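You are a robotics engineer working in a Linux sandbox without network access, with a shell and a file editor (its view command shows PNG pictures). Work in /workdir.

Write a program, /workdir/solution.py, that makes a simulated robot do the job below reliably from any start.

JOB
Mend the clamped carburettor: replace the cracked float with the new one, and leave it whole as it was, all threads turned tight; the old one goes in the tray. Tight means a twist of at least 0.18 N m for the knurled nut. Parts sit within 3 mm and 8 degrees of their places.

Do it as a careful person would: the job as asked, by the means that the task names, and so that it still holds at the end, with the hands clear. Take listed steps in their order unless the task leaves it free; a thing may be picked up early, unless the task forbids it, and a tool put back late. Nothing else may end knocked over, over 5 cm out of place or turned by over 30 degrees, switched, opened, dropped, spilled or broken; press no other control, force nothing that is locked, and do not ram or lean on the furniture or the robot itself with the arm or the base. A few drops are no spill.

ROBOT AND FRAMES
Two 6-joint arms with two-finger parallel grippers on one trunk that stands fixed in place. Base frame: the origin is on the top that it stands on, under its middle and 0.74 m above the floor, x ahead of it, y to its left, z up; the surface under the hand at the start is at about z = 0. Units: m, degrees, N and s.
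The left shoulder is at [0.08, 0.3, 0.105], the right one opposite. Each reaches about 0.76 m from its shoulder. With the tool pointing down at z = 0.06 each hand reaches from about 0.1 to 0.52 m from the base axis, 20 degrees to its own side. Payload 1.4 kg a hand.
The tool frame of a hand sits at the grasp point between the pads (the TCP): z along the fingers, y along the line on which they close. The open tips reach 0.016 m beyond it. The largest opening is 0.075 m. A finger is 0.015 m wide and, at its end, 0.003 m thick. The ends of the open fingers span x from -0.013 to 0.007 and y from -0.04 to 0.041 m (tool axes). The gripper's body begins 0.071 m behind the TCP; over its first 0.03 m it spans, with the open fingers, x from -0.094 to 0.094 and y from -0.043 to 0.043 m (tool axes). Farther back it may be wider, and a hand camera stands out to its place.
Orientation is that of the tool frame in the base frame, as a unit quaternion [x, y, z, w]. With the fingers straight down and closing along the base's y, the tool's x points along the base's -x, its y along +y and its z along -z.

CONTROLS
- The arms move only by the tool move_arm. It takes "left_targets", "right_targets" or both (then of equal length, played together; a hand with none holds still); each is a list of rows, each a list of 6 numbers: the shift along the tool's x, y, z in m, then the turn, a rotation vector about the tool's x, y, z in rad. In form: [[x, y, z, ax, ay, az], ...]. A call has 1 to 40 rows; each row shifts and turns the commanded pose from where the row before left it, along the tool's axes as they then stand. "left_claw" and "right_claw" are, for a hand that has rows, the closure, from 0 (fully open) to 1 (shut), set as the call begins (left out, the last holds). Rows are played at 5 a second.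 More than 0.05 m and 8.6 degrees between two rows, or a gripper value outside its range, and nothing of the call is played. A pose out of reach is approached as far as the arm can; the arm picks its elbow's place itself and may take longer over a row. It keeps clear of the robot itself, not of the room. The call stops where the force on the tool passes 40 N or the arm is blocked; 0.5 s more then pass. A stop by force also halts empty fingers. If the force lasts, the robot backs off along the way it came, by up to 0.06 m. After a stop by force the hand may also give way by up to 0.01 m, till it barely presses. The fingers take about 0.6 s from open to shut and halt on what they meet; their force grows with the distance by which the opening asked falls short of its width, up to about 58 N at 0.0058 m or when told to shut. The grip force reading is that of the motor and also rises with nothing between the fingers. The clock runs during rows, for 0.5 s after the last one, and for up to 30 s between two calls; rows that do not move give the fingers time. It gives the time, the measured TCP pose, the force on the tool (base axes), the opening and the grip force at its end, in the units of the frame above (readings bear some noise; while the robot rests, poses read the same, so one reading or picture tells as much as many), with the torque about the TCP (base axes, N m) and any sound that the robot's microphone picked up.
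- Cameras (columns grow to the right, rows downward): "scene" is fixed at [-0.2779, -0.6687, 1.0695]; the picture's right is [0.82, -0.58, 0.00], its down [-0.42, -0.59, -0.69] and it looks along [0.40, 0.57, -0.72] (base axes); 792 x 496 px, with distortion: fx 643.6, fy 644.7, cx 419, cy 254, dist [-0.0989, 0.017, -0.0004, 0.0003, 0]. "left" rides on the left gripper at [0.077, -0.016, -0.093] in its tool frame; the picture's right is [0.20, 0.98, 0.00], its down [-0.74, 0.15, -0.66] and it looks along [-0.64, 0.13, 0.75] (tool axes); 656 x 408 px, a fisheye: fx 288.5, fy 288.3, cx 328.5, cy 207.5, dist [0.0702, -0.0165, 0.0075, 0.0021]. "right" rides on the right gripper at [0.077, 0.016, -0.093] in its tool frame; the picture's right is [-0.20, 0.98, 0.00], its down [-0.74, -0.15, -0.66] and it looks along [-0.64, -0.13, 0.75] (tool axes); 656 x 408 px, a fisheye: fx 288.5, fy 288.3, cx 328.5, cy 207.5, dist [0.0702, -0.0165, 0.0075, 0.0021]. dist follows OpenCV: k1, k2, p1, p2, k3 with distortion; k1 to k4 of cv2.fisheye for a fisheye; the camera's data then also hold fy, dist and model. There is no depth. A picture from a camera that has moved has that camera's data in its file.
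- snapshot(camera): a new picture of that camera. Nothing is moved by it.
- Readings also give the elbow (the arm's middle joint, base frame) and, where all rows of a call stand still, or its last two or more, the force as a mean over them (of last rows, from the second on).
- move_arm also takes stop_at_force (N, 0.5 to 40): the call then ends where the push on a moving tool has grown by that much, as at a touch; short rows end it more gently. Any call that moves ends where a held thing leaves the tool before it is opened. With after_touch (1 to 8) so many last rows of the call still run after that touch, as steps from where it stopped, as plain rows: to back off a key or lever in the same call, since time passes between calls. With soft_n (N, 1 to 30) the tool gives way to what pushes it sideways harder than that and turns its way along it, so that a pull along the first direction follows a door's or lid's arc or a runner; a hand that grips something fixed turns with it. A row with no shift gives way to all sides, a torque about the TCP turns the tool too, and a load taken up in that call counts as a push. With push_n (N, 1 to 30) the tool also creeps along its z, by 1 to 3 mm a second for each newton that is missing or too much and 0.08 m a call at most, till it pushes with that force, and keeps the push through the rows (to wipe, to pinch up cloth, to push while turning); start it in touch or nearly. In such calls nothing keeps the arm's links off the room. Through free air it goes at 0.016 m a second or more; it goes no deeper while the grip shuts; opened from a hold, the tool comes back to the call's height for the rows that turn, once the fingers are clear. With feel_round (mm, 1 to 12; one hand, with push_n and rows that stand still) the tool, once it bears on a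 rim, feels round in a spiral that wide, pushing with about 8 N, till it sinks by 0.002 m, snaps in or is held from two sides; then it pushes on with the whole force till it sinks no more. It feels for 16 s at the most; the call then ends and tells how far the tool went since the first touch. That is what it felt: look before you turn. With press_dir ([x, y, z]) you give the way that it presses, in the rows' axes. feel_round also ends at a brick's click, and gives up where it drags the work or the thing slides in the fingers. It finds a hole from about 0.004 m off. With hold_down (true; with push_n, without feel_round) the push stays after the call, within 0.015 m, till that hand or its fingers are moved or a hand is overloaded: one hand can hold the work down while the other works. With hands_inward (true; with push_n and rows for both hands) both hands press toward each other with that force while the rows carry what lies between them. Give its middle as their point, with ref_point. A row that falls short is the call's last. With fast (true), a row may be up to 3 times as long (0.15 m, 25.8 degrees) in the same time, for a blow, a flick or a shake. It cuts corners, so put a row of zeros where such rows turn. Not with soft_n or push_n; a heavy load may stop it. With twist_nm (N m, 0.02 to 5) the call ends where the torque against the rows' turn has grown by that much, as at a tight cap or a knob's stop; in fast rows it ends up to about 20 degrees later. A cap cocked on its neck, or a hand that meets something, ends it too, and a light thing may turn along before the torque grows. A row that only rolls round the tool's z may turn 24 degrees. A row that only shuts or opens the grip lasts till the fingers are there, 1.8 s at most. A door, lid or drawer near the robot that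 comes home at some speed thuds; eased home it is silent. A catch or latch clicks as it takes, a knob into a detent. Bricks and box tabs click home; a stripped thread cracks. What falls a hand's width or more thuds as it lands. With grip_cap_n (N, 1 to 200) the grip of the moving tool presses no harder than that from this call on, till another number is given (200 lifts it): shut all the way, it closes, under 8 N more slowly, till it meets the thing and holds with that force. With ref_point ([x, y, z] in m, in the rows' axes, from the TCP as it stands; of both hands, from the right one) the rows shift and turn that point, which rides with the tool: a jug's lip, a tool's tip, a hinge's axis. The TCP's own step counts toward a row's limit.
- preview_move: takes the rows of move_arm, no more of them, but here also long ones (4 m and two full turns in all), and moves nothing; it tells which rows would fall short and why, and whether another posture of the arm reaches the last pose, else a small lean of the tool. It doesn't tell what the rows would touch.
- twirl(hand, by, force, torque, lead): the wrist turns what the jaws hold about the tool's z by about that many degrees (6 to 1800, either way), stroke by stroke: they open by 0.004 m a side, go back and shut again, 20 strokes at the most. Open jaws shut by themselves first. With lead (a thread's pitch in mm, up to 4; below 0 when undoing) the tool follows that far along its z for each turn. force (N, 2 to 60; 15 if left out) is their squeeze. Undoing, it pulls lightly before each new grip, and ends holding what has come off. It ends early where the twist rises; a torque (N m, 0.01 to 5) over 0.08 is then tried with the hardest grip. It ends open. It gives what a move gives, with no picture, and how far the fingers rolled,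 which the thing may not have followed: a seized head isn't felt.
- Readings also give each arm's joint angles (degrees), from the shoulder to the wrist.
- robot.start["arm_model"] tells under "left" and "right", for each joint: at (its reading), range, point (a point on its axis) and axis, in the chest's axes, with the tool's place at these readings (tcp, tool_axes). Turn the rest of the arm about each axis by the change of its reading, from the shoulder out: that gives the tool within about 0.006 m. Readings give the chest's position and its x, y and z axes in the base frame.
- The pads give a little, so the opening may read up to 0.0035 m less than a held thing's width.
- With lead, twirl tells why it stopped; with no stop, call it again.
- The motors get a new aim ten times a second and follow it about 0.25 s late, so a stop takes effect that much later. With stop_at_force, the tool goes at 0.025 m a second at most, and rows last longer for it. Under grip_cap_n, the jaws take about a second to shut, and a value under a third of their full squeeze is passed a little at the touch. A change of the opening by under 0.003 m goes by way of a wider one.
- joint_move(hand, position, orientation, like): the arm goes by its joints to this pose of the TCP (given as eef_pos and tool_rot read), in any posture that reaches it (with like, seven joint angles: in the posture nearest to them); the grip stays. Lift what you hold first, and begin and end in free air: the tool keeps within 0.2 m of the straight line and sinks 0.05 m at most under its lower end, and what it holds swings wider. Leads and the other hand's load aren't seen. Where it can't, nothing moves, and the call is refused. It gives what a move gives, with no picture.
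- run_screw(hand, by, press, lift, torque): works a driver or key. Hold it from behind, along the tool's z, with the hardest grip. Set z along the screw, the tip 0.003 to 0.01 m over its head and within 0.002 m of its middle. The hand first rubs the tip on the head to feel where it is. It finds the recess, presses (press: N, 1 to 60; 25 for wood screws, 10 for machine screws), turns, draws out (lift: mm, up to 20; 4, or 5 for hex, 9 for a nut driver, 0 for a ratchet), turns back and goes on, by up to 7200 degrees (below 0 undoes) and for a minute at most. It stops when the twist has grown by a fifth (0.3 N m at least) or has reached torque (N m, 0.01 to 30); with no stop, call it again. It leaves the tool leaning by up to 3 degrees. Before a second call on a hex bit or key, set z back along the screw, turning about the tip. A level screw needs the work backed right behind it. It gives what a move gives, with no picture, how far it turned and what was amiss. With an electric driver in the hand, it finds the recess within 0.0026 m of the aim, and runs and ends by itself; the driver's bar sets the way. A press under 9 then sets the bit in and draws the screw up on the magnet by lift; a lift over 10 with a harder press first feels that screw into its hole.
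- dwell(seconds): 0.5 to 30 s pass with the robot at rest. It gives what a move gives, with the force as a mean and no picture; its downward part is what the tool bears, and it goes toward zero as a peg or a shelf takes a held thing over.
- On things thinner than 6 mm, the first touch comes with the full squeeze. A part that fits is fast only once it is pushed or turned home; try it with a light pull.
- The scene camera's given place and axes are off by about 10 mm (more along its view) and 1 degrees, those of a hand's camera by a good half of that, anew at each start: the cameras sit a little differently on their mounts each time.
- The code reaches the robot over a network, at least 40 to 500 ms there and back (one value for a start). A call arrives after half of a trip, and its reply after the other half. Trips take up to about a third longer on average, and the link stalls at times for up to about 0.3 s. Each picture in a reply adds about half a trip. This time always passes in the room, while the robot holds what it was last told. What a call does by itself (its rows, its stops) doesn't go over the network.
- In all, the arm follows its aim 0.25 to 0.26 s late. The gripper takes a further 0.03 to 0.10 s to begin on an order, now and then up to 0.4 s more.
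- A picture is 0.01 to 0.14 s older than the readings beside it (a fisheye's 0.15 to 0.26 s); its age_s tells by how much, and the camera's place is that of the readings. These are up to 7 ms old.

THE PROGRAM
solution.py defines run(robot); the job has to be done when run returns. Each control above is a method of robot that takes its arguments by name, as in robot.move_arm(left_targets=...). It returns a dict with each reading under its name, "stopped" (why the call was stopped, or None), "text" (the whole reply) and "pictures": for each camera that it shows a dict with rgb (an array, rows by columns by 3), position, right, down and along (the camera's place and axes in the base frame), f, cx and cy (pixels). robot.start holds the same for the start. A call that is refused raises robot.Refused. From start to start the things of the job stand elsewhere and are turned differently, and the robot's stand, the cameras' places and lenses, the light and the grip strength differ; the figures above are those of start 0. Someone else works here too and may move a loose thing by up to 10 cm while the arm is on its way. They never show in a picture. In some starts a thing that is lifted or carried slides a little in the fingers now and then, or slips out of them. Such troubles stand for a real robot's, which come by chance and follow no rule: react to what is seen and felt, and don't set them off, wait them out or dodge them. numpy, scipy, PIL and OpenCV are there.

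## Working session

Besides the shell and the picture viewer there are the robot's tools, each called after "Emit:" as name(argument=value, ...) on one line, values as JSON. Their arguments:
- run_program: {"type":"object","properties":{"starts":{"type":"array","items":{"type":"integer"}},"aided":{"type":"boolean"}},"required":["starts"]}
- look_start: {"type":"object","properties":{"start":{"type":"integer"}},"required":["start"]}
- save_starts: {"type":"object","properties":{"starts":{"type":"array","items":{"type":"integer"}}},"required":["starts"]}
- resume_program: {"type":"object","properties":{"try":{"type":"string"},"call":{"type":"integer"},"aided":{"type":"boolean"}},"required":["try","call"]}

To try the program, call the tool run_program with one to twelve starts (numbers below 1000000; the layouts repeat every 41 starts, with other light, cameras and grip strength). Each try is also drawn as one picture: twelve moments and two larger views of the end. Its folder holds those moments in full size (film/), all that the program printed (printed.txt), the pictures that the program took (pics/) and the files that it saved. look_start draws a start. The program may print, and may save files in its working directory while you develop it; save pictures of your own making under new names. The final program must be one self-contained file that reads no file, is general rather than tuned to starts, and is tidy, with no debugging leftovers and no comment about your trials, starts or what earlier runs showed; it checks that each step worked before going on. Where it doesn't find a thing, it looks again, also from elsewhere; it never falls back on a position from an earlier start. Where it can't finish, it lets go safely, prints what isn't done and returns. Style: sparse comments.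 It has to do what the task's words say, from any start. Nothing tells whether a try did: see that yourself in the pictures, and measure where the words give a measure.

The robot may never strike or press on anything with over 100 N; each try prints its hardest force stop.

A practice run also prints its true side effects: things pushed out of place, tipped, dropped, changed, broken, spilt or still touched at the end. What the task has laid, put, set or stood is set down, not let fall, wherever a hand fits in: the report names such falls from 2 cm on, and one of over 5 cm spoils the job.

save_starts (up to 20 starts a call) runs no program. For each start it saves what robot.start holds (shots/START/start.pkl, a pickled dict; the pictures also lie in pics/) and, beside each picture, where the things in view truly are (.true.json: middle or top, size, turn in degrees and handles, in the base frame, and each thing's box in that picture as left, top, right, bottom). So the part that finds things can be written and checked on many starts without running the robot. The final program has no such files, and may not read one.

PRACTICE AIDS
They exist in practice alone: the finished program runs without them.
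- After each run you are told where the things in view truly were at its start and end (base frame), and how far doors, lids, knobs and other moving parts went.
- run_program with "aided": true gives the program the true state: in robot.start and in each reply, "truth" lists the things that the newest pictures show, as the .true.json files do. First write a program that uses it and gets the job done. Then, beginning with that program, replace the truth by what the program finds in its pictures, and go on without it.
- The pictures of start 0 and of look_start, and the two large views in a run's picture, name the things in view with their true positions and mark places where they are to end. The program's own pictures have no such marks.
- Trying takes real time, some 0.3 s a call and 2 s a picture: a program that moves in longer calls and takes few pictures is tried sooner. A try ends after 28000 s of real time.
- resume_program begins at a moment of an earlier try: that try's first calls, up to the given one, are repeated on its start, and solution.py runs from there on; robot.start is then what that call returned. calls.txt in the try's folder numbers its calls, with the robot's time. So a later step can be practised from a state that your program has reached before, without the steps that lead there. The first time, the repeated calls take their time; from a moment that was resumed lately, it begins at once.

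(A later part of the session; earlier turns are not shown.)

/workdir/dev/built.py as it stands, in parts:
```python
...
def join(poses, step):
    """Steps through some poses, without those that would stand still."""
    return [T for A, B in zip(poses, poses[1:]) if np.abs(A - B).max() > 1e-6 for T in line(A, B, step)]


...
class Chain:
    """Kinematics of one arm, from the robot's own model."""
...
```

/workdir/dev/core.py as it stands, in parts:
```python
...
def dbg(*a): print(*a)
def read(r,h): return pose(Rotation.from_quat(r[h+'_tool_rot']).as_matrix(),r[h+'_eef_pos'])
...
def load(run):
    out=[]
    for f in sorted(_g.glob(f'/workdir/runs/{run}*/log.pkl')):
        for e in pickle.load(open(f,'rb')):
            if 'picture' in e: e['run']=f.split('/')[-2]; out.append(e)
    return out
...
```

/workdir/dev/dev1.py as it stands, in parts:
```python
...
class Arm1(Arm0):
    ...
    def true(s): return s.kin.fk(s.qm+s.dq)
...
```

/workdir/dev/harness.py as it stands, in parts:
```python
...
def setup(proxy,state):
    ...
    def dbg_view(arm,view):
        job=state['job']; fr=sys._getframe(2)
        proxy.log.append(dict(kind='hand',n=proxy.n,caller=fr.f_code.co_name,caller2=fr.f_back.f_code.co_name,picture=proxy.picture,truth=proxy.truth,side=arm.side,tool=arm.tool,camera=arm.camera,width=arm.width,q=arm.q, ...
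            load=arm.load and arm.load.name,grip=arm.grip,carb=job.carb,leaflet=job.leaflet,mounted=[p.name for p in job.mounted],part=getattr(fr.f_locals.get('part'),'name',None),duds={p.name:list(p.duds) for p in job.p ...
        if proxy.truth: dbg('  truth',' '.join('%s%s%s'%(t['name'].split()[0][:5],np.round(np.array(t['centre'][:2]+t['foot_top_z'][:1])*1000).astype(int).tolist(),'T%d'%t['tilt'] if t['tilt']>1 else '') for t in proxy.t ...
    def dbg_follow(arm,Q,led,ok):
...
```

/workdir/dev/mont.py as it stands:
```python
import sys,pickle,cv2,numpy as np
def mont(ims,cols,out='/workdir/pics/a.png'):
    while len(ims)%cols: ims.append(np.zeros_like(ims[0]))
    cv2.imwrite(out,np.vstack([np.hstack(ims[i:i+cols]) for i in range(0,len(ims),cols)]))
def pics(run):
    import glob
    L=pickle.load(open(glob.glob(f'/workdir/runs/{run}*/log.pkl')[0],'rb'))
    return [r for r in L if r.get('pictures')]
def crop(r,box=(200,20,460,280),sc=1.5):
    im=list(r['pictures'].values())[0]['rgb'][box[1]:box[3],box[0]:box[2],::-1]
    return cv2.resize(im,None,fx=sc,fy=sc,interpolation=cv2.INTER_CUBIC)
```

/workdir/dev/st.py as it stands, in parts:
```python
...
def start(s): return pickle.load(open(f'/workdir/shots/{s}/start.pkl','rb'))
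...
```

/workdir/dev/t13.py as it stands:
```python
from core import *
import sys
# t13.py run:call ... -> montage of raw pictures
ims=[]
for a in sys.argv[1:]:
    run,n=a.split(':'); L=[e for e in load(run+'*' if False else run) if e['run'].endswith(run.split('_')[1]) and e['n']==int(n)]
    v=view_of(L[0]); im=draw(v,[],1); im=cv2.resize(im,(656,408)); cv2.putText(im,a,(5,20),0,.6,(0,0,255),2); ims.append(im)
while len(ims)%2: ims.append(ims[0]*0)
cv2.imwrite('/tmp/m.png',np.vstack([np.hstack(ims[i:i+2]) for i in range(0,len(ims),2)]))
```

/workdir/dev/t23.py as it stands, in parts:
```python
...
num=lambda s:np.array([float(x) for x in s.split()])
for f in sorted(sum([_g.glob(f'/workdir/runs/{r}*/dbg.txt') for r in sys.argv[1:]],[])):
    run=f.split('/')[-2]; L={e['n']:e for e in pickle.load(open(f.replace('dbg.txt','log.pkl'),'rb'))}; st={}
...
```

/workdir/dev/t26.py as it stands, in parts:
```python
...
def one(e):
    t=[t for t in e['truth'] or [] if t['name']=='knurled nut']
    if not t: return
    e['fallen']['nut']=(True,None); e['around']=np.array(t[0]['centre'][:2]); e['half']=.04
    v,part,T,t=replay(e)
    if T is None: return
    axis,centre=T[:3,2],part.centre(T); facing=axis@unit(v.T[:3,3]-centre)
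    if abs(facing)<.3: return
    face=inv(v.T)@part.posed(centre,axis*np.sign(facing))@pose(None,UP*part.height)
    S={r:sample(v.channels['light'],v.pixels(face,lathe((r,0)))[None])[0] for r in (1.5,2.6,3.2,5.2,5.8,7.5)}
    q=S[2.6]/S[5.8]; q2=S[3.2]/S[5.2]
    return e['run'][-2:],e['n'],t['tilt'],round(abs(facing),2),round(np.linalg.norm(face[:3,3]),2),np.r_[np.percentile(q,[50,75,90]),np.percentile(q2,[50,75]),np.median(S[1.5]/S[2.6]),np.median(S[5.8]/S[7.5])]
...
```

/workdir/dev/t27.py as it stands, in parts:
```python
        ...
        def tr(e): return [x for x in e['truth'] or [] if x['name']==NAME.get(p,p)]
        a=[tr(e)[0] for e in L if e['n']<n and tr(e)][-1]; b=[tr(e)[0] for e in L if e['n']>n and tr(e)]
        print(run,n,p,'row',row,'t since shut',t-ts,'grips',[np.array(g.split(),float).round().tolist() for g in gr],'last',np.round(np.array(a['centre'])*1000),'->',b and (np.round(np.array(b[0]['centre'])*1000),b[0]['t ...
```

```bash
cd /workdir/dev; cat core.py; python - <<'E'
s=open('t27.py').read()
s=s.replace("a=[tr(e)[0] for e in L if e['n']<n and tr(e)][-1]; b=","a=([tr(e)[0] for e in L if e['n']<n and tr(e)] or [dict(centre=[0,0,0])])[-1]; b=")
open('t27.py','w').write(s)
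E
python t27.py 017 018 023 024 025
```

```text
import glob as _g
for _f in sorted(_g.glob('/workdir/src/[a-z]_*.py')): exec(compile(open(_f).read(),_f,'exec'))
import pickle, json
np.set_printoptions(precision=2,suppress=True,linewidth=170)
def dbg(*a): print(*a)
def read(r,h): return pose(Rotation.from_quat(r[h+'_tool_rot']).as_matrix(),r[h+'_eef_pos'])
def draw(v,items,sc=2,gamma=.8):
    im=cv2.resize((255*(v.rgb[:,:,::-1]/255.)**gamma).astype(np.uint8),None,fx=sc,fy=sc,interpolation=cv2.INTER_CUBIC)
    for uv,col in items:
        for u in uv: cv2.circle(im,tuple(np.round((u+.5)*sc-.5).astype(int)),1,col,-1)
    return im
def fitpts(f): return np.vstack([f.view.pixels(f.T,e[0]) for e in f.visible()])
def around(im,uv,sc,half):
    c=((uv.min(0)+uv.max(0))/2*sc).astype(int); im=cv2.copyMakeBorder(im,half,half,half,half,0)
    c=np.clip(c,0,[im.shape[1]-2*half,im.shape[0]-2*half])
    return im[c[1]:c[1]+2*half,c[0]:c[0]+2*half].copy()
from mont import mont, pics, crop
def dbg_view(*a): pass
dbg_follow=dbg_held=dbg_view
def load(run):
    out=[]
    for f in sorted(_g.glob(f'/workdir/runs/{run}*/log.pkl')):
        for e in pickle.load(open(f,'rb')):
            if 'picture' in e: e['run']=f.split('/')[-2]; out.append(e)
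    return out
def view_of(e):
    v=View(dict(e['picture'],rgb=cv2.imdecode(e['picture']['rgb'],1)))
    if e['kind']=='hand': v.T=e['tool']@e['camera']; cover_fingers(v,inv(e['camera']),e['width'])
    return v
017_start35 86 held thing left the tool; the commanded pose is now the measured one {'heard': 'thud'} [86 232] >>> Trying again: the cracked float row 18 t since shut 56 grips [[-2.0, 0.0, 25.0], [-2.0, 0.0, 25.0], [-2.0, 0.0, 29.0], [-2.0, 0.0, 38.0]] last [0 0 0] -> []
018_start10 49 held thing left the tool; the commanded pose is now the measured one {'heard': 'thud'} widths 0.001 0.075 [49 133] >>> Trying again: the nut row 13 t since shut 10 grips [[-5.0, 0.0, 20.0]] last [0 0 0] -> []
018_start35 124 held thing left the tool; the commanded pose is now the measured one {} widths 0.005 0.075 [124 287] >>> Trying again: the nut row 9 t since shut 3 grips [] last [0 0 0] -> []
023_start43 53 held thing left the tool; the commanded pose is now the measured one {} widths 0.0 0.075 [53 145] >>> Trying again: the nut row 8 t since shut 9 grips [[-1.0, -0.0, 14.0]] last [0 0 0] -> []
023_start44 70 held thing left the tool; the commanded pose is now the measured one {'heard': 'thud'} widths 0.0 0.075 [72 184] #### INJECT nut [164.1 425.1 110.2] carb [171.94  64.65] width 0.0 [72 184] >>> Trying again: the nut row 17 t since shut 9 grips [[0.0, -0.0, 4.0]] last [0 0 0] -> []
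023_start44 101 held thing left the tool; the commanded pose is now the measured one {} widths 0.0 0.075 [101 253] >>> Trying again: the nut row 8 t since shut 3 grips [] last [0 0 0] -> []
024_start50 154 held thing left the tool; the commanded pose is now the measured one {} widths 0.075 0.006 [154 336] >>> Trying again: the nut row 13 t since shut 3 grips [] last [0 0 0] -> []
025_start35 62 held thing left the tool; the commanded pose is now the measured one {} widths 0.038 0.075 [62 158] >>> Trying again: the cup row 6 t since shut 6 grips [[-1.0, 0.0, 48.0]] last [0 0 0] -> []
025_start43 117 held thing left the tool; the commanded pose is now the measured one {} widths 0.03 0.056 [117 288] >>> Trying again: the cup row 11 t since shut 3 grips [] last [0 0 0] -> []
025_start53 107 held thing left the tool; the commanded pose is now the measured one {} widths 0.032 0.075 [107 240] >>> Trying again: the cup row 10 t since shut 3 grips [] last [0 0 0] -> []
025_start57 65 held thing left the tool; the commanded pose is now the measured one {} widths 0.029 0.075 [65 171] >>> Trying again: the cup row 13 t since shut 14 grips [[-1.0, 0.0, 22.0], [-3.0, 0.0, 22.0]] last [0 0 0] -> []
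025_start59 131 held thing left the tool; the commanded pose is now the measured one {} widths 0.004 0.055 [131 327] >>> Trying again: the nut row 10 t since shut 3 grips [] last [0 0 0] -> []
025_start62 51 held thing left the tool; the commanded pose is now the measured one {'heard': 'thud'} widths 0.0 0.075 [51 139] >>> Trying again: the nut row 16 t since shut 11 grips [[-5.0, 0.0, 15.0]] last [0 0 0] -> []
```

```bash
cd /workdir; for r in 025_start35:55 025_start43:108 025_start53:98 025_start57:54 025_start62:42 025_start59:122; do echo "=== $r"; awk -v n=${r#*:} '{c=substr($1,2)+0} c>=n && c<=n+13' runs/${r%:*}/dbg.txt | grep -v -E ' spot | carb fit|perched' | cut -c1-210; done
```

```text
=== 025_start35:55
[56 145]   truth new[196, 103, 0] float[91, 144, 66] knurl[130, -4, 0] tray[247, -124, 0]
[56 145] sight left moved [-2.66 -1.84 -0.66] offsets [-0.05  0.82  0.02  0.26  0.35 -0.01]
[56 145] gauge cup 0.907 140 [0.07 0.06 0.31] 0.907
[57 148] near cup miss [-0.54  1.06 -0.04]
[58 150] grasp cup miss [ 0.13 -0.83  0.52] [ 0.  -1.3  0.8]
[59 152] shut cup 0.051
[61 156]   truth new[196, 103, 0] float[93, 144, 96] knurl[130, -4, 0] crack[91, 144, 66] tray[247, -124, 0]
[61 156] grip cup [0.44 0.34 0.46 0.74] [-0.74  0.35 47.78] [  1.6    0.35 -24.57   1.47   5.84   0.  ]
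[61 156] sight left moved [-0.39  1.11  0.6 ] offsets [0.1  0.18 0.27 0.21 0.51 0.2 ]
[61 156]   HELD ERR cup tool axes [ 0.79 -0.39 -0.78]
[61 156] park cup [0.2  0.42] 40.625 pitch 0.365
[62 158] REPLY move_arm stopped in row 6 (left hand): the held thing left the tool; the commanded pose is now the measured one {} widths 0.038 0.075
[62 158] >>> Trying again: the cup slipped from the fingers.
[67 164]   truth new[253, 77, 0] float[153, 102, -2]T164 knurl[130, -4, 0] crack[90, 144, 66] tray[247, -124, 0]
=== 025_start43:108
[108 267]   truth new[151, 9, 66] float[242, 258, 0] knurl[200, 149, 0] crack[229, -157, 4] tray[230, -157, 0]
[108 267] sight right moved [0.33 1.14 0.11] offsets [ 0.67  3.77 -3.91  2.66  3.26  0.06]
[108 267] gauge new float 0.625 104 [-0.17 -0.18 -0.86] 0.625
[108 267] == checkpoint 5
[108 267] ===== fit the cup real 365
[111 276]   truth new[151, 9, 66] float[242, 258, 0] knurl[200, 149, 0] crack[229, -157, 4] tray[230, -157, 0]
[111 276] plan cup -12.073 0.0 [-0.  0.  1.]
[113 278]   truth new[151, 9, 66] float[242, 258, 0] knurl[200, 149, 0] crack[229, -157, 4] tray[230, -157, 0]
[114 281] near cup miss [-1.81 -0.99  0.19]
[115 283] grasp cup miss [ 0.8  -0.38  1.27] [ 0.  -0.5 -0.4]
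[116 285] shut cup 0.051
[117 288] REPLY move_arm stopped in row 11 (left hand): the held thing left the tool; the commanded pose is now the measured one {} widths 0.03 0.056
[117 288] >>> Trying again: the cup slipped from the fingers.
=== 025_start53:98
[99 223]   truth new[166, 38, 66] float[243, 387, 0] knurl[247, 277, 0] crack[185, -111, 4] tray[184, -108, 0]
[99 223] sight left moved [ 0.55 -0.2  -0.61] offsets [ 1.66 -3.42  3.86 -2.75  3.61  2.03]
[99 223] gauge new float 0.738 103 [ 0.08 -0.63  0.05] 0.738
[99 223] == checkpoint 5
[99 223] ===== fit the cup real 280
[101 228]   truth new[166, 38, 66] float[243, 387, 0] knurl[247, 277, 0] tray[184, -108, 0]
[101 228] plan cup 24.683 0.0 [-0. -0.  1.]
[103 231]   truth new[166, 38, 66] float[243, 387, 0] knurl[247, 277, 0] tray[184, -108, 0]
[104 234] near cup miss [-1.1  -0.37 -0.87]
[105 235] grasp cup miss [-0.34  0.28 -0.55] [-0.3 -0.3 -0.9]
[106 237] shut cup 0.05
[107 240] REPLY move_arm stopped in row 10 (left hand): the held thing left the tool; the commanded pose is now the measured one {} widths 0.032 0.075
[107 240] >>> Trying again: the cup slipped from the fingers.
=== 025_start57:54
[55 144] == checkpoint 2
[55 144] ===== lift off the cup real 225
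[57 150]   truth new[152, 141, 0] float[183, 2, 66] knurl[195, 217, 0] tray[166, -155, 0]
[57 150] sight left moved [-8.   -0.63 -0.09] offsets [0.6  0.21 0.3  0.77 0.37 0.53]
[57 150] gauge cup 0.775 142 [0.01 0.02 0.08] 0.775
[58 153] near cup miss [-2.02  0.51 -4.47]
[59 154] grasp cup miss [-0.95 -0.45 -2.19] [ 1.  -0.7 -0.5]
[60 157] shut cup 0.05
[62 160]   truth new[152, 141, 0] float[184, 1, 121] knurl[195, 217, 0] crack[183, 1, 66] tray[166, -155, 0]
[62 160] grip cup [0.79 0.79 0.4  0.4 ] [-1.37  0.15 21.92] [ 1.23  0.15 -1.03 -0.82  2.23 -0.  ]
[62 160] sight left moved [0.25 1.1  0.03] offsets [ 0.55 -0.44  1.11  0.18  0.5   0.52]
[62 160]   HELD ERR cup tool axes [ 0.33 -0.05  0.41]
[62 160] park cup [0.18 0.44] 49.405 pitch -0.586
[64 167]   truth new[152, 141, 0] float[183, 448, 131] knurl[195, 217, 0] tray[166, -155, 0]
[64 167] grip cup [0.85 0.83 0.3  0.26] [-2.64  0.17 22.35] [  1.8    0.16  -1.25  -2.33 -21.32  -0.  ]
[65 171] REPLY move_arm stopped in row 13 (left hand): the held thing left the tool; the commanded pose is now the measured one {} widths 0.029 0.075
[65 171] >>> Trying again: the cup slipped from the fingers.
=== 025_start62:42
[42 117] shut nut 0.025
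[43 120] stroke -1 lift 5.444 sag -1.081 [-0.9 -1.4  1.8] [-0.22 -0.19 -0.05] [-8.39 -1.86]
[44 122] pull 0.918 [-3.6  2.1 -8.7]
[46 128] shut nut 0.025
[47 131] stroke -1 lift 5.999 sag 1.414 [ 2.  -3.   1.9] [ 0.02 -0.03  0.  ] [-1.91 -0.24]
[48 133] pull 9.077 [-0.5  1.  -1.2]
[50 134]   truth new[248, 183, 0] float[237, 2, 66] knurl[244, 4, 126]T4 tray[229, -240, 0]
[50 134] grip nut [0.94 0.94 0.55 0.5 ] [-5.31  0.09 15.11] [ 5.31  0.09 -3.25  0.07  7.75  0.  ]
[50 134] sight left moved [6.89 0.13 1.69] offsets [-0.98 -1.68  2.52 -3.15  1.05 -0.99]
[50 134]   HELD ERR nut tool axes [-1.08 -0.08 -0.67]
[50 134] park nut [0.16 0.14] -58.011 pitch 0.444
[51 139] REPLY move_arm stopped in row 16 (left hand): the held thing left the tool; the commanded pose is now the measured one {'heard': 'thud'} widths 0.0 0.075
[51 139] >>> Trying again: the nut slipped from the fingers.
=== 025_start59:122
[123 305]   truth new[201, 4, 66] float[200, 3, 66] knurl[102, 109, 0] crack[212, -260, 4] tray[211, -256, 0]
[123 305] plan nut -137.218 0.0 [-0.  0.  1.]
[125 310]   truth new[201, 4, 66] float[200, 3, 66] knurl[102, 109, 0] crack[212, -260, 4] tray[211, -256, 0]
[125 310] plan nut -46.959 0.0 [-0. -0.  1.]
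[127 316]   truth new[201, 4, 66] float[200, 3, 66] knurl[102, 109, 0] crack[212, -260, 4] tray[211, -256, 0]
[128 319] near nut miss [ 1.    0.91 -1.29]
[129 321] grasp nut miss [ 0.38 -0.48  0.57] [-1.   1.   0.3]
[130 324] shut nut 0.026
[131 327] REPLY move_arm stopped in row 10 (left hand): the held thing left the tool; the commanded pose is now the measured one {} widths 0.004 0.055
[131 327] >>> Trying again: the nut slipped from the fingers.
```

```bash
cd /workdir/dev; cat > t27.py <<'E'
from core import *
import core,re,sys,glob
NAME={'nut':'knurled nut','cup':'float cup'}
st=pickle.load(open(glob.glob('/workdir/shots/*/start.pkl')[0],'rb')); C={s:Chain(st,s) for s in('left','right')}
for f in sorted(sum([glob.glob(f'/workdir/runs/{r}*/dbg.txt') for r in sys.argv[1:]],[])):
    lines=open(f).read().split('\n'); run=f.split('/')[-2]; L=None
    for i,l in enumerate(lines):
        m=re.match(r'\[(\d+) (\d+)\] REPLY move_arm stopped in row (\d+) \((\w+) hand\): the held thing left',l)
        if not m: continue
        n,t,row,side=int(m[1]),int(m[2]),int(m[3]),m[4]
        p=re.search(r'again: the ([a-z ]*) slipped',' '.join(lines[i:i+3]))
        if not p: continue
        p=p[1]; L=L or pickle.load(open(f.replace('dbg.txt','log.pkl'),'rb'))
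        def tr(e): return [x for x in e['truth'] or [] if x['name']==NAME.get(p,p)]
        b=[tr(e)[0] for e in L if e['n']>n and tr(e)]
        nxt=[e for e in L if e['n']>n and e['kind']=='hand']
        cl=[x for x in open(f.replace('dbg.txt','calls.txt')).read().split('\n')]
        print(run,n,p,'->',b and (np.round(np.array(b[0]['centre'])*1000),b[0]['tilt']))
E
python t27.py 017 018 023 024 025; sed -n 60,68p ../runs/025_start57/calls.txt | cut -c1-250; python t13.py 025_start53:$(grep -m1 -n 'was not where' ../runs/025_start53/dbg.txt >/dev/null; echo 109) 2>&1 | tail -1; awk '{c=substr($1,2)+0} c>=107 && c<=125' ../runs/025_start53/dbg.txt | grep -v -E ' spot | carb fit|perched' | cut -c1-200
```

```text
017_start35 86 cracked float -> (array([281., 436.,  11.]), 180)
018_start10 49 nut -> (array([177.,  51.,  14.]), 35)
018_start35 124 nut -> (array([ 95., -63.,   8.]), 180)
023_start43 53 nut -> (array([159.,  17., 111.]), 20)
023_start44 70 nut -> (array([164., 440.,  13.]), 90)
023_start44 101 nut -> (array([141., 464.,   8.]), 0)
024_start50 154 nut -> (array([191., -25.,   8.]), 180)
025_start35 62 cup -> (array([153., 102.,  23.]), 164)
025_start43 117 cup -> (array([303., 227.,  17.]), 180)
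025_start53 107 cup -> (array([303., 313.,  17.]), 180)
025_start57 65 cup -> (array([259., 292.,  25.]), 90)
025_start59 131 nut -> (array([166., 164.,   8.]), 180)
025_start62 51 nut -> (array([692., 868.,  13.]), 90)
60 156.9 s move_arm
61 160.2 s move_arm
62 160.3 s snapshot
63 167.4 s move_arm
64 167.5 s snapshot
65 170.8 s move_arm
66 171.9 s move_arm
67 174.0 s move_arm
68 174.9 s joint_move
IndexError: list index out of range
[107 240] REPLY move_arm stopped in row 10 (left hand): the held thing left the tool; the commanded pose is now the measured one {} widths 0.032 0.075
[107 240] >>> Trying again: the cup slipped from the fingers.
[112 244]   truth new[166, 38, 66] float[303, 313, 0]T180 knurl[247, 277, 0] tray[184, -108, 0]
[114 249] leaflet 0.777 [0.34 0.35] -90.0
[114 249] tray 0.375 [ 0.12 -0.04] plates [(np.float32(0.89), array([0.17, 0.06])), (np.float32(0.6), array([0.18, 0.08])), (np.float32(0.46), array([0.12, 0.04]))]
[114 249] hints [(np.float32(0.37), array([ 0.4 , -0.06])), (np.float32(0.35), array([0.12, 0.42]))]
[116 252]   truth new[166, 38, 66] float[303, 313, 0]T180 knurl[247, 277, 0] tray[184, -108, 0]
[118 257]   truth new[166, 38, 66] float[303, 313, 0]T180 knurl[247, 277, 0] tray[184, -108, 0]
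[120 263]   truth new[166, 38, 66] float[303, 313, 0]T180 knurl[247, 277, 0] crack[185, -111, 4] tray[184, -108, 0]
[120 263] >>> Trying again: the cup was not where it had been.
[122 269]   truth new[166, 38, 66] float[303, 313, 0]T180 knurl[247, 277, 0] tray[184, -108, 0]
[124 275] leaflet 0.776 [0.34 0.35] -90.0
[124 275] tray 0.385 [ 0.12 -0.04] plates [(np.float32(0.89), array([0.17, 0.06])), (np.float32(0.6), array([0.18, 0.08])), (np.float32(0.46), array([0.12, 0.04]))]
[124 275] hints [(np.float32(0.37), array([ 0.4 , -0.06])), (np.float32(0.35), array([0.12, 0.43]))]
```

```bash
cd /workdir; python - <<'E'
import json,glob,collections
import numpy as np
S=collections.defaultdict(list)
for f in glob.glob('shots/*/pics/*scene*.true.json')+glob.glob('shots/*/*scene*.true.json'):
    d=json.load(open(f)); d=d if isinstance(d,list) else d.get('things',d)
    for t in d: S[t['name']].append(t)
for k,v in S.items():
    c=np.array([t['centre'] for t in v]); print(k,len(v),'size',np.round(np.median([t['size'] for t in v],0)*1000),'top',np.round(np.max([t['foot_top_z'][1] for t in v])*1000),'x',np.round(c[:,0].min(),2),np.round(c[:,0].max(),2),'y',np.round(c[:,1].min(),2),np.round(c[:,1].max(),2))
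E
```

```text
clamped carburettor 60 size [120. 100. 106.] top 106.0 x 0.09 0.25 y -0.14 0.16
new float 60 size [41. 41. 22.] top 22.0 x 0.15 0.38 y -0.06 0.36
float cup 60 size [52. 52. 34.] top 100.0 x 0.09 0.25 y -0.14 0.16
knurled nut 60 size [26. 26. 15.] top 115.0 x 0.09 0.25 y -0.14 0.16Traceback (most recent call last):
  File "<stdin>", line 8, in <module>
KeyError: 'size'
```

```bash
cd /workdir/dev; awk '{c=substr($1,2)+0} c>=65 && c<=95' ../runs/025_start57/dbg.txt | grep -v -E ' spot | carb fit|perched|leaflet|tray 0' | cut -c1-160; python t24.py 025_start53:116 025_start53:118 025_start53:120 025_start35:67 | grep -v -E '^(spot|perched|hole)' | cut -c1-200
```

```text
[65 171] REPLY move_arm stopped in row 13 (left hand): the held thing left the tool; the commanded pose is now the measured one {} widths 0.029 0.075
[65 171] >>> Trying again: the cup slipped from the fingers.
[70 177]   truth new[152, 141, 0] float[259, 292, -10]T90 knurl[195, 217, 0] tray[166, -155, 0]
[72 181] hints [(np.float32(0.54), array([0.15, 0.14])), (np.float32(0.42), array([0.25, 0.29]))]
[74 184]   truth new[152, 141, 0] float[259, 292, -10]T90 knurl[195, 217, 0] crack[183, 1, 66] tray[166, -155, 0]
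[74 184] >>> Trying again: the cup was not where it had been.
[76 191]   truth new[152, 141, 0] float[259, 292, -10]T90 knurl[195, 217, 0] crack[183, 1, 66] tray[166, -155, 0]
[76 191] plan cup 36.142 20.0 [-0.81 -0.59 -0.03]
[78 197]   truth new[152, 141, 0] float[259, 292, -10]T90 knurl[195, 217, 0] crack[183, 1, 66] tray[166, -155, 0]
[78 197] >>> Trying again: the cup has been moved.
[80 203]   truth new[152, 141, 0] float[259, 292, -10]T90 knurl[195, 217, 0] crack[183, 1, 66] tray[166, -155, 0]
[80 203] plan cup 36.791 20.0 [ 0.8   0.6  -0.01]
[82 209]   truth new[152, 141, 0] float[259, 292, -10]T90 knurl[195, 217, 0] crack[183, 1, 66] tray[166, -155, 0]
[82 209] >>> Trying again: the cup has been moved.
[84 215]   truth new[152, 141, 0] float[259, 292, -10]T90 knurl[195, 217, 0] crack[183, 1, 66] tray[166, -155, 0]
[86 220] hints [(np.float32(0.54), array([0.15, 0.14])), (np.float32(0.42), array([0.25, 0.29]))]
[88 225]   truth new[152, 141, 0] float[259, 292, -10]T90 knurl[195, 217, 0] crack[183, 1, 66] tray[166, -155, 0]
[90 230]   truth new[152, 141, 0] float[259, 292, -10]T90 knurl[195, 217, 0] crack[183, 1, 66] tray[166, -155, 0]
[90 230] >>> Trying again: the cup was not where it had been.
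[92 237]   truth new[152, 141, 0] float[259, 292, -10]T90 knurl[195, 217, 0] crack[183, 1, 66] tray[166, -155, 0]
[92 237] plan cup -92.697 0.0 [0.05 1.   0.  ]
[94 244]   truth new[152, 141, 0] float[259, 292, -10]T90 knurl[195, 217, 0] crack[183, 1, 66] tray[166, -155, 0]
[94 244] >>> Trying again: the cup has been moved.
025_start53:116 cup False {'name': 'float cup', 'centre': [0.303, 0.313, 0.017], 'size': [0.052, 0.052, 0.034], 'yaw': -35.0, 'tilt': 180, 'foot_top_z': [0.0, 0.034]}
025_start53:118 cup False {'name': 'float cup', 'centre': [0.303, 0.313, 0.017], 'size': [0.052, 0.052, 0.034], 'yaw': -35.0, 'tilt': 180, 'foot_top_z': [0.0, 0.034]}
025_start53:120 cup (array([297.53, 324.77,   6.12]), array([ 0.01,  0.01, -1.  ])) {'name': 'float cup', 'centre': [0.303, 0.313, 0.017], 'size': [0.052, 0.052, 0.034], 'yaw': -35.0, 'tilt': 180, 'fo
025_start35:67 cup False {'name': 'float cup', 'centre': [0.153, 0.102, 0.023], 'size': [0.052, 0.052, 0.034], 'yaw': -24.0, 'tilt': 164, 'foot_top_z': [-0.002, 0.048]}
```

View /tmp/m.png

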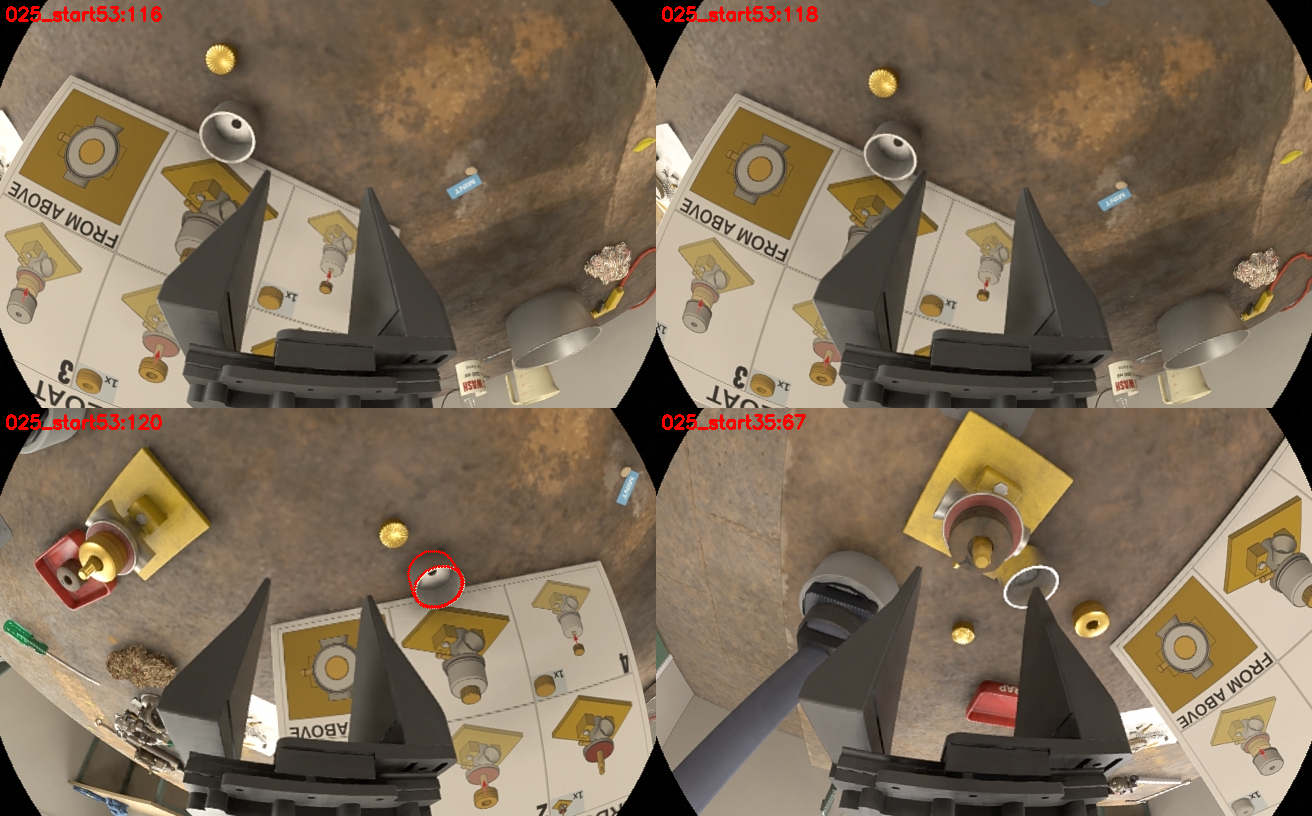

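```bash
cd /workdir/dev; cp -r ../src src_v25; cat > mkset.py <<'E'
from core import *
import sys,collections
NAME={'nut':'knurled nut','cup':'float cup','cracked float':'cracked float','new float':'new float'}
out=[]
for r in sys.argv[1:]:
  for e in load(r):
    if e['kind']!='hand' or not e['truth'] or e['carb'] is None: continue
    tr={t['name']:t for t in e['truth']}
    for p,n in NAME.items():
        t=tr.get(n)
        if not t or e['load']==p or p in e['mounted']: continue
        if e.get('fallen',{}).get(p,(False,))[0] or t['tilt']>5:
            out.append(dict(e,target=p,t=t))
pickle.dump(out,open('/tmp/fallen.pkl','wb'))
c=collections.Counter((e['run'],e['target'],tuple(np.round(np.array(e['t']['centre'])*200).astype(int)*5),int(round(e['t']['tilt']/10)*10)) for e in out)
for k,v in c.items(): print(k[0],k[1],[int(x) for x in k[2]],k[3],v)
print(len(out))
E
python mkset.py 020 021 022 023 024 025 | awk '{printf "%s | ", $0} END{print ""}'; python - <<'E'
import json,glob
f=sorted(glob.glob('/workdir/shots/*/pics/*scene*.true.json'))[3]
d=json.load(open(f)); d=d if isinstance(d,list) else d.get('things',d)
for t in d: print({k:v for k,v in t.items() if k!='box'})
E
```

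```text
022_start61 nut [20, 60, 10] 0 27 | 022_start61 cup [245, 60, 15] 0 2 | 022_start61 new float [210, 120, 10] 180 2 | 022_start61 new float [225, 190, 10] 180 8 | 022_start61 cup [75, 120, 15] 0 3 | 023_start41 nut [245, 150, 10] 0 2 | 023_start41 cup [250, 160, 15] 0 18 | 023_start42 new float [165, 240, 10] 0 2 | 023_start42 cup [265, 350, 15] 0 2 | 023_start42 nut [230, 170, 10] 0 2 | 023_start43 nut [160, 15, 110] 20 27 | 023_start44 nut [205, 405, 10] 180 3 | 023_start44 nut [165, 440, 15] 90 2 | 023_start44 nut [150, 455, 10] 0 3 | 023_start44 nut [140, 465, 10] 0 2 | 023_start45 cup [95, 115, 90] 20 43 | 023_start46 nut [295, -95, 10] 180 2 | 023_start46 nut [210, -420, 10] 180 2 | 023_start46 nut [430, -540, 10] 180 18 | 023_start46 nut [220, -445, 15] 90 2 | 023_start46 nut [210, -420, 15] 90 2 | 023_start46 nut [200, -440, 10] 0 4 | 023_start46 nut [200, -435, 10] 0 6 | 023_start46 nut [205, -430, 10] 0 4 | 023_start46 nut [210, -425, 10] 0 2 | 024_start43 cracked float [150, 10, 75] 0 2 | 024_start43 new float [150, 10, 75] 0 2 | 024_start47 new float [150, 35, 75] 0 2 | 024_start47 new float [150, 40, 75] 0 2 | 024_start48 cup [225, 5, 85] 0 2 | 024_start48 cracked float [225, 5, 75] 0 4 | 024_start49 cracked float [165, 65, 75] 0 4 | 024_start49 cup [165, 70, 85] 0 2 | 024_start50 cracked float [345, -190, 10] 0 3 | 024_start50 nut [190, -25, 10] 180 2 | 024_start50 nut [155, 85, 10] 180 2 | 024_start50 nut [150, 85, 15] 90 2 | 024_start50 nut [165, 85, 10] 180 2 | 024_start50 nut [160, 85, 15] 90 2 | 024_start50 nut [155, 85, 10] 0 2 | 024_start51 cup [230, 5, 85] 0 2 | 024_start51 cup [230, 10, 90] 10 2 | 025_start35 cup [155, 100, 25] 160 15 | 025_start43 cup [305, 225, 15] 180 18 | 025_start53 cup [305, 315, 15] 180 80 | 025_start57 cup [260, 290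, 25] 90 35 | 025_start59 nut [165, 165, 10] 180 2 | 025_start59 nut [230, 275, 10] 180 2 | 025_start59 nut [225, 280, 15] 90 4 | 025_start59 nut [225, 300, 15] 90 4 | 025_start59 nut [225, 300, 10] 0 2 | 025_start62 nut [690, 870, 15] 90 21 | 412 | 
{'name': 'clamped carburettor', 'centre': [0.216, -0.099, 0.053], 'size': [0.12, 0.1, 0.106], 'yaw': -96.0, 'tilt': 0, 'foot_top_z': [0.0, 0.106]}
{'name': 'new float', 'centre': [0.254, 0.031, 0.011], 'size': [0.041, 0.041, 0.022], 'yaw': 79.0, 'tilt': 0, 'foot_top_z': [0.0, 0.022]}
{'name': 'float cup', 'centre': [0.216, -0.099, 0.083], 'size': [0.052, 0.052, 0.034], 'yaw': -96.0, 'tilt': 0, 'foot_top_z': [0.066, 0.1]}
{'name': 'knurled nut', 'centre': [0.216, -0.099, 0.107], 'size': [0.026, 0.026, 0.015], 'yaw': -96.0, 'tilt': 0, 'foot_top_z': [0.099, 0.115]}
{'name': 'scrap', 'top': [0.223, -0.254, 0.004], 'size': [0.104, 0.084], 'yaw': -118.0}
{'name': 'oily cotton waste', 'centre': [0.367, -0.284, 0.016], 'corners': [[0.412, -0.27, 0.008], [0.368, -0.222, 0.02], [0.335, -0.334, 0.01], [0.362, -0.346, 0.014]], 'top_z': 0.039}
{'name': 'choke knob', 'centre': [0.448, -0.368, 0.054], 'handles': [[0.443, -0.37, 0.054]], 'moves': 'slides', 'axis': [-0.94, -0.34, 0.0], 'now': 0.0, 'shut_open': [0.0, 0.013]}
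{'name': 'pilot jet', 'centre': [0.495, -0.365, 0.083], 'size': [0.006, 0.007, 0.02], 'yaw': -70.0, 'tilt': 0, 'foot_top_z': [0.073, 0.093]}
{'name': 'stripped carburettor', 'centre': [0.493, -0.358, 0.046], 'size': [0.102, 0.088, 0.091], 'yaw': -70.0, 'tilt': 0, 'foot_top_z': [0.0, 0.091]}
{'name': 'throttle lever', 'centre': [0.47, -0.393, 0.047], 'handles': [[0.466, -0.402, 0.058]], 'moves': 'turns', 'axis': [-0.94, -0.34, 0.0], 'pivot': [0.5, -0.379, 0.044], 'now': -0.0, 'shut_open': [0.0, 75.0]}
{'name': 'carburettor leaflet', 'centre': [0.432, 0.189, 0.133], 'size': [0.42, 0.193, 0.265], 'yaw': -93.0, 'tilt': 0, 'foot_top_z': [0.0, 0.265]}
{'name': 'bowl screw', 'centre': [0.51, -0.239, 0.003], 'size': [0.008, 0.007, 0.014], 'yaw': 72.0, 'tilt': 80, 'foot_top_z': [-0.002, 0.008]}
{'name': 'sweet wrapper', 'centre': [0.233, 0.409, 0.0], 'corners': [[0.255, 0.412, 0.0], [0.216, 0.424, 0.0], [0.211, 0.406, 0.0], [0.249, 0.395, 0.0]], 'top_z': 0.0, 'own_corners': [[0.211, 0.406, 0.0], [0.249, 0.395, 0.0], [0.255, 0.412, 0.0], [0.216, 0.424, 0.0]], 'lies_open': 1.0}
{'name': 'pebble', 'centre': [0.212, 0.397, 0.002], 'size': [0.016, 0.013, 0.008], 'yaw': -40.0, 'tilt': 25, 'foot_top_z': [-0.006, 0.009]}
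{'name': 'plunger nut', 'centre': [0.528, -0.214, 0.006], 'size': [0.019, 0.014, 0.012], 'yaw': -125.0, 'tilt': 6, 'foot_top_z': [-0.001, 0.013]}
{'name': 'twin float', 'centre': [0.554, -0.251, 0.009], 'size': [0.035, 0.041, 0.018], 'yaw': -67.0, 'tilt': 0, 'foot_top_z': [0.0, 0.018]}
```

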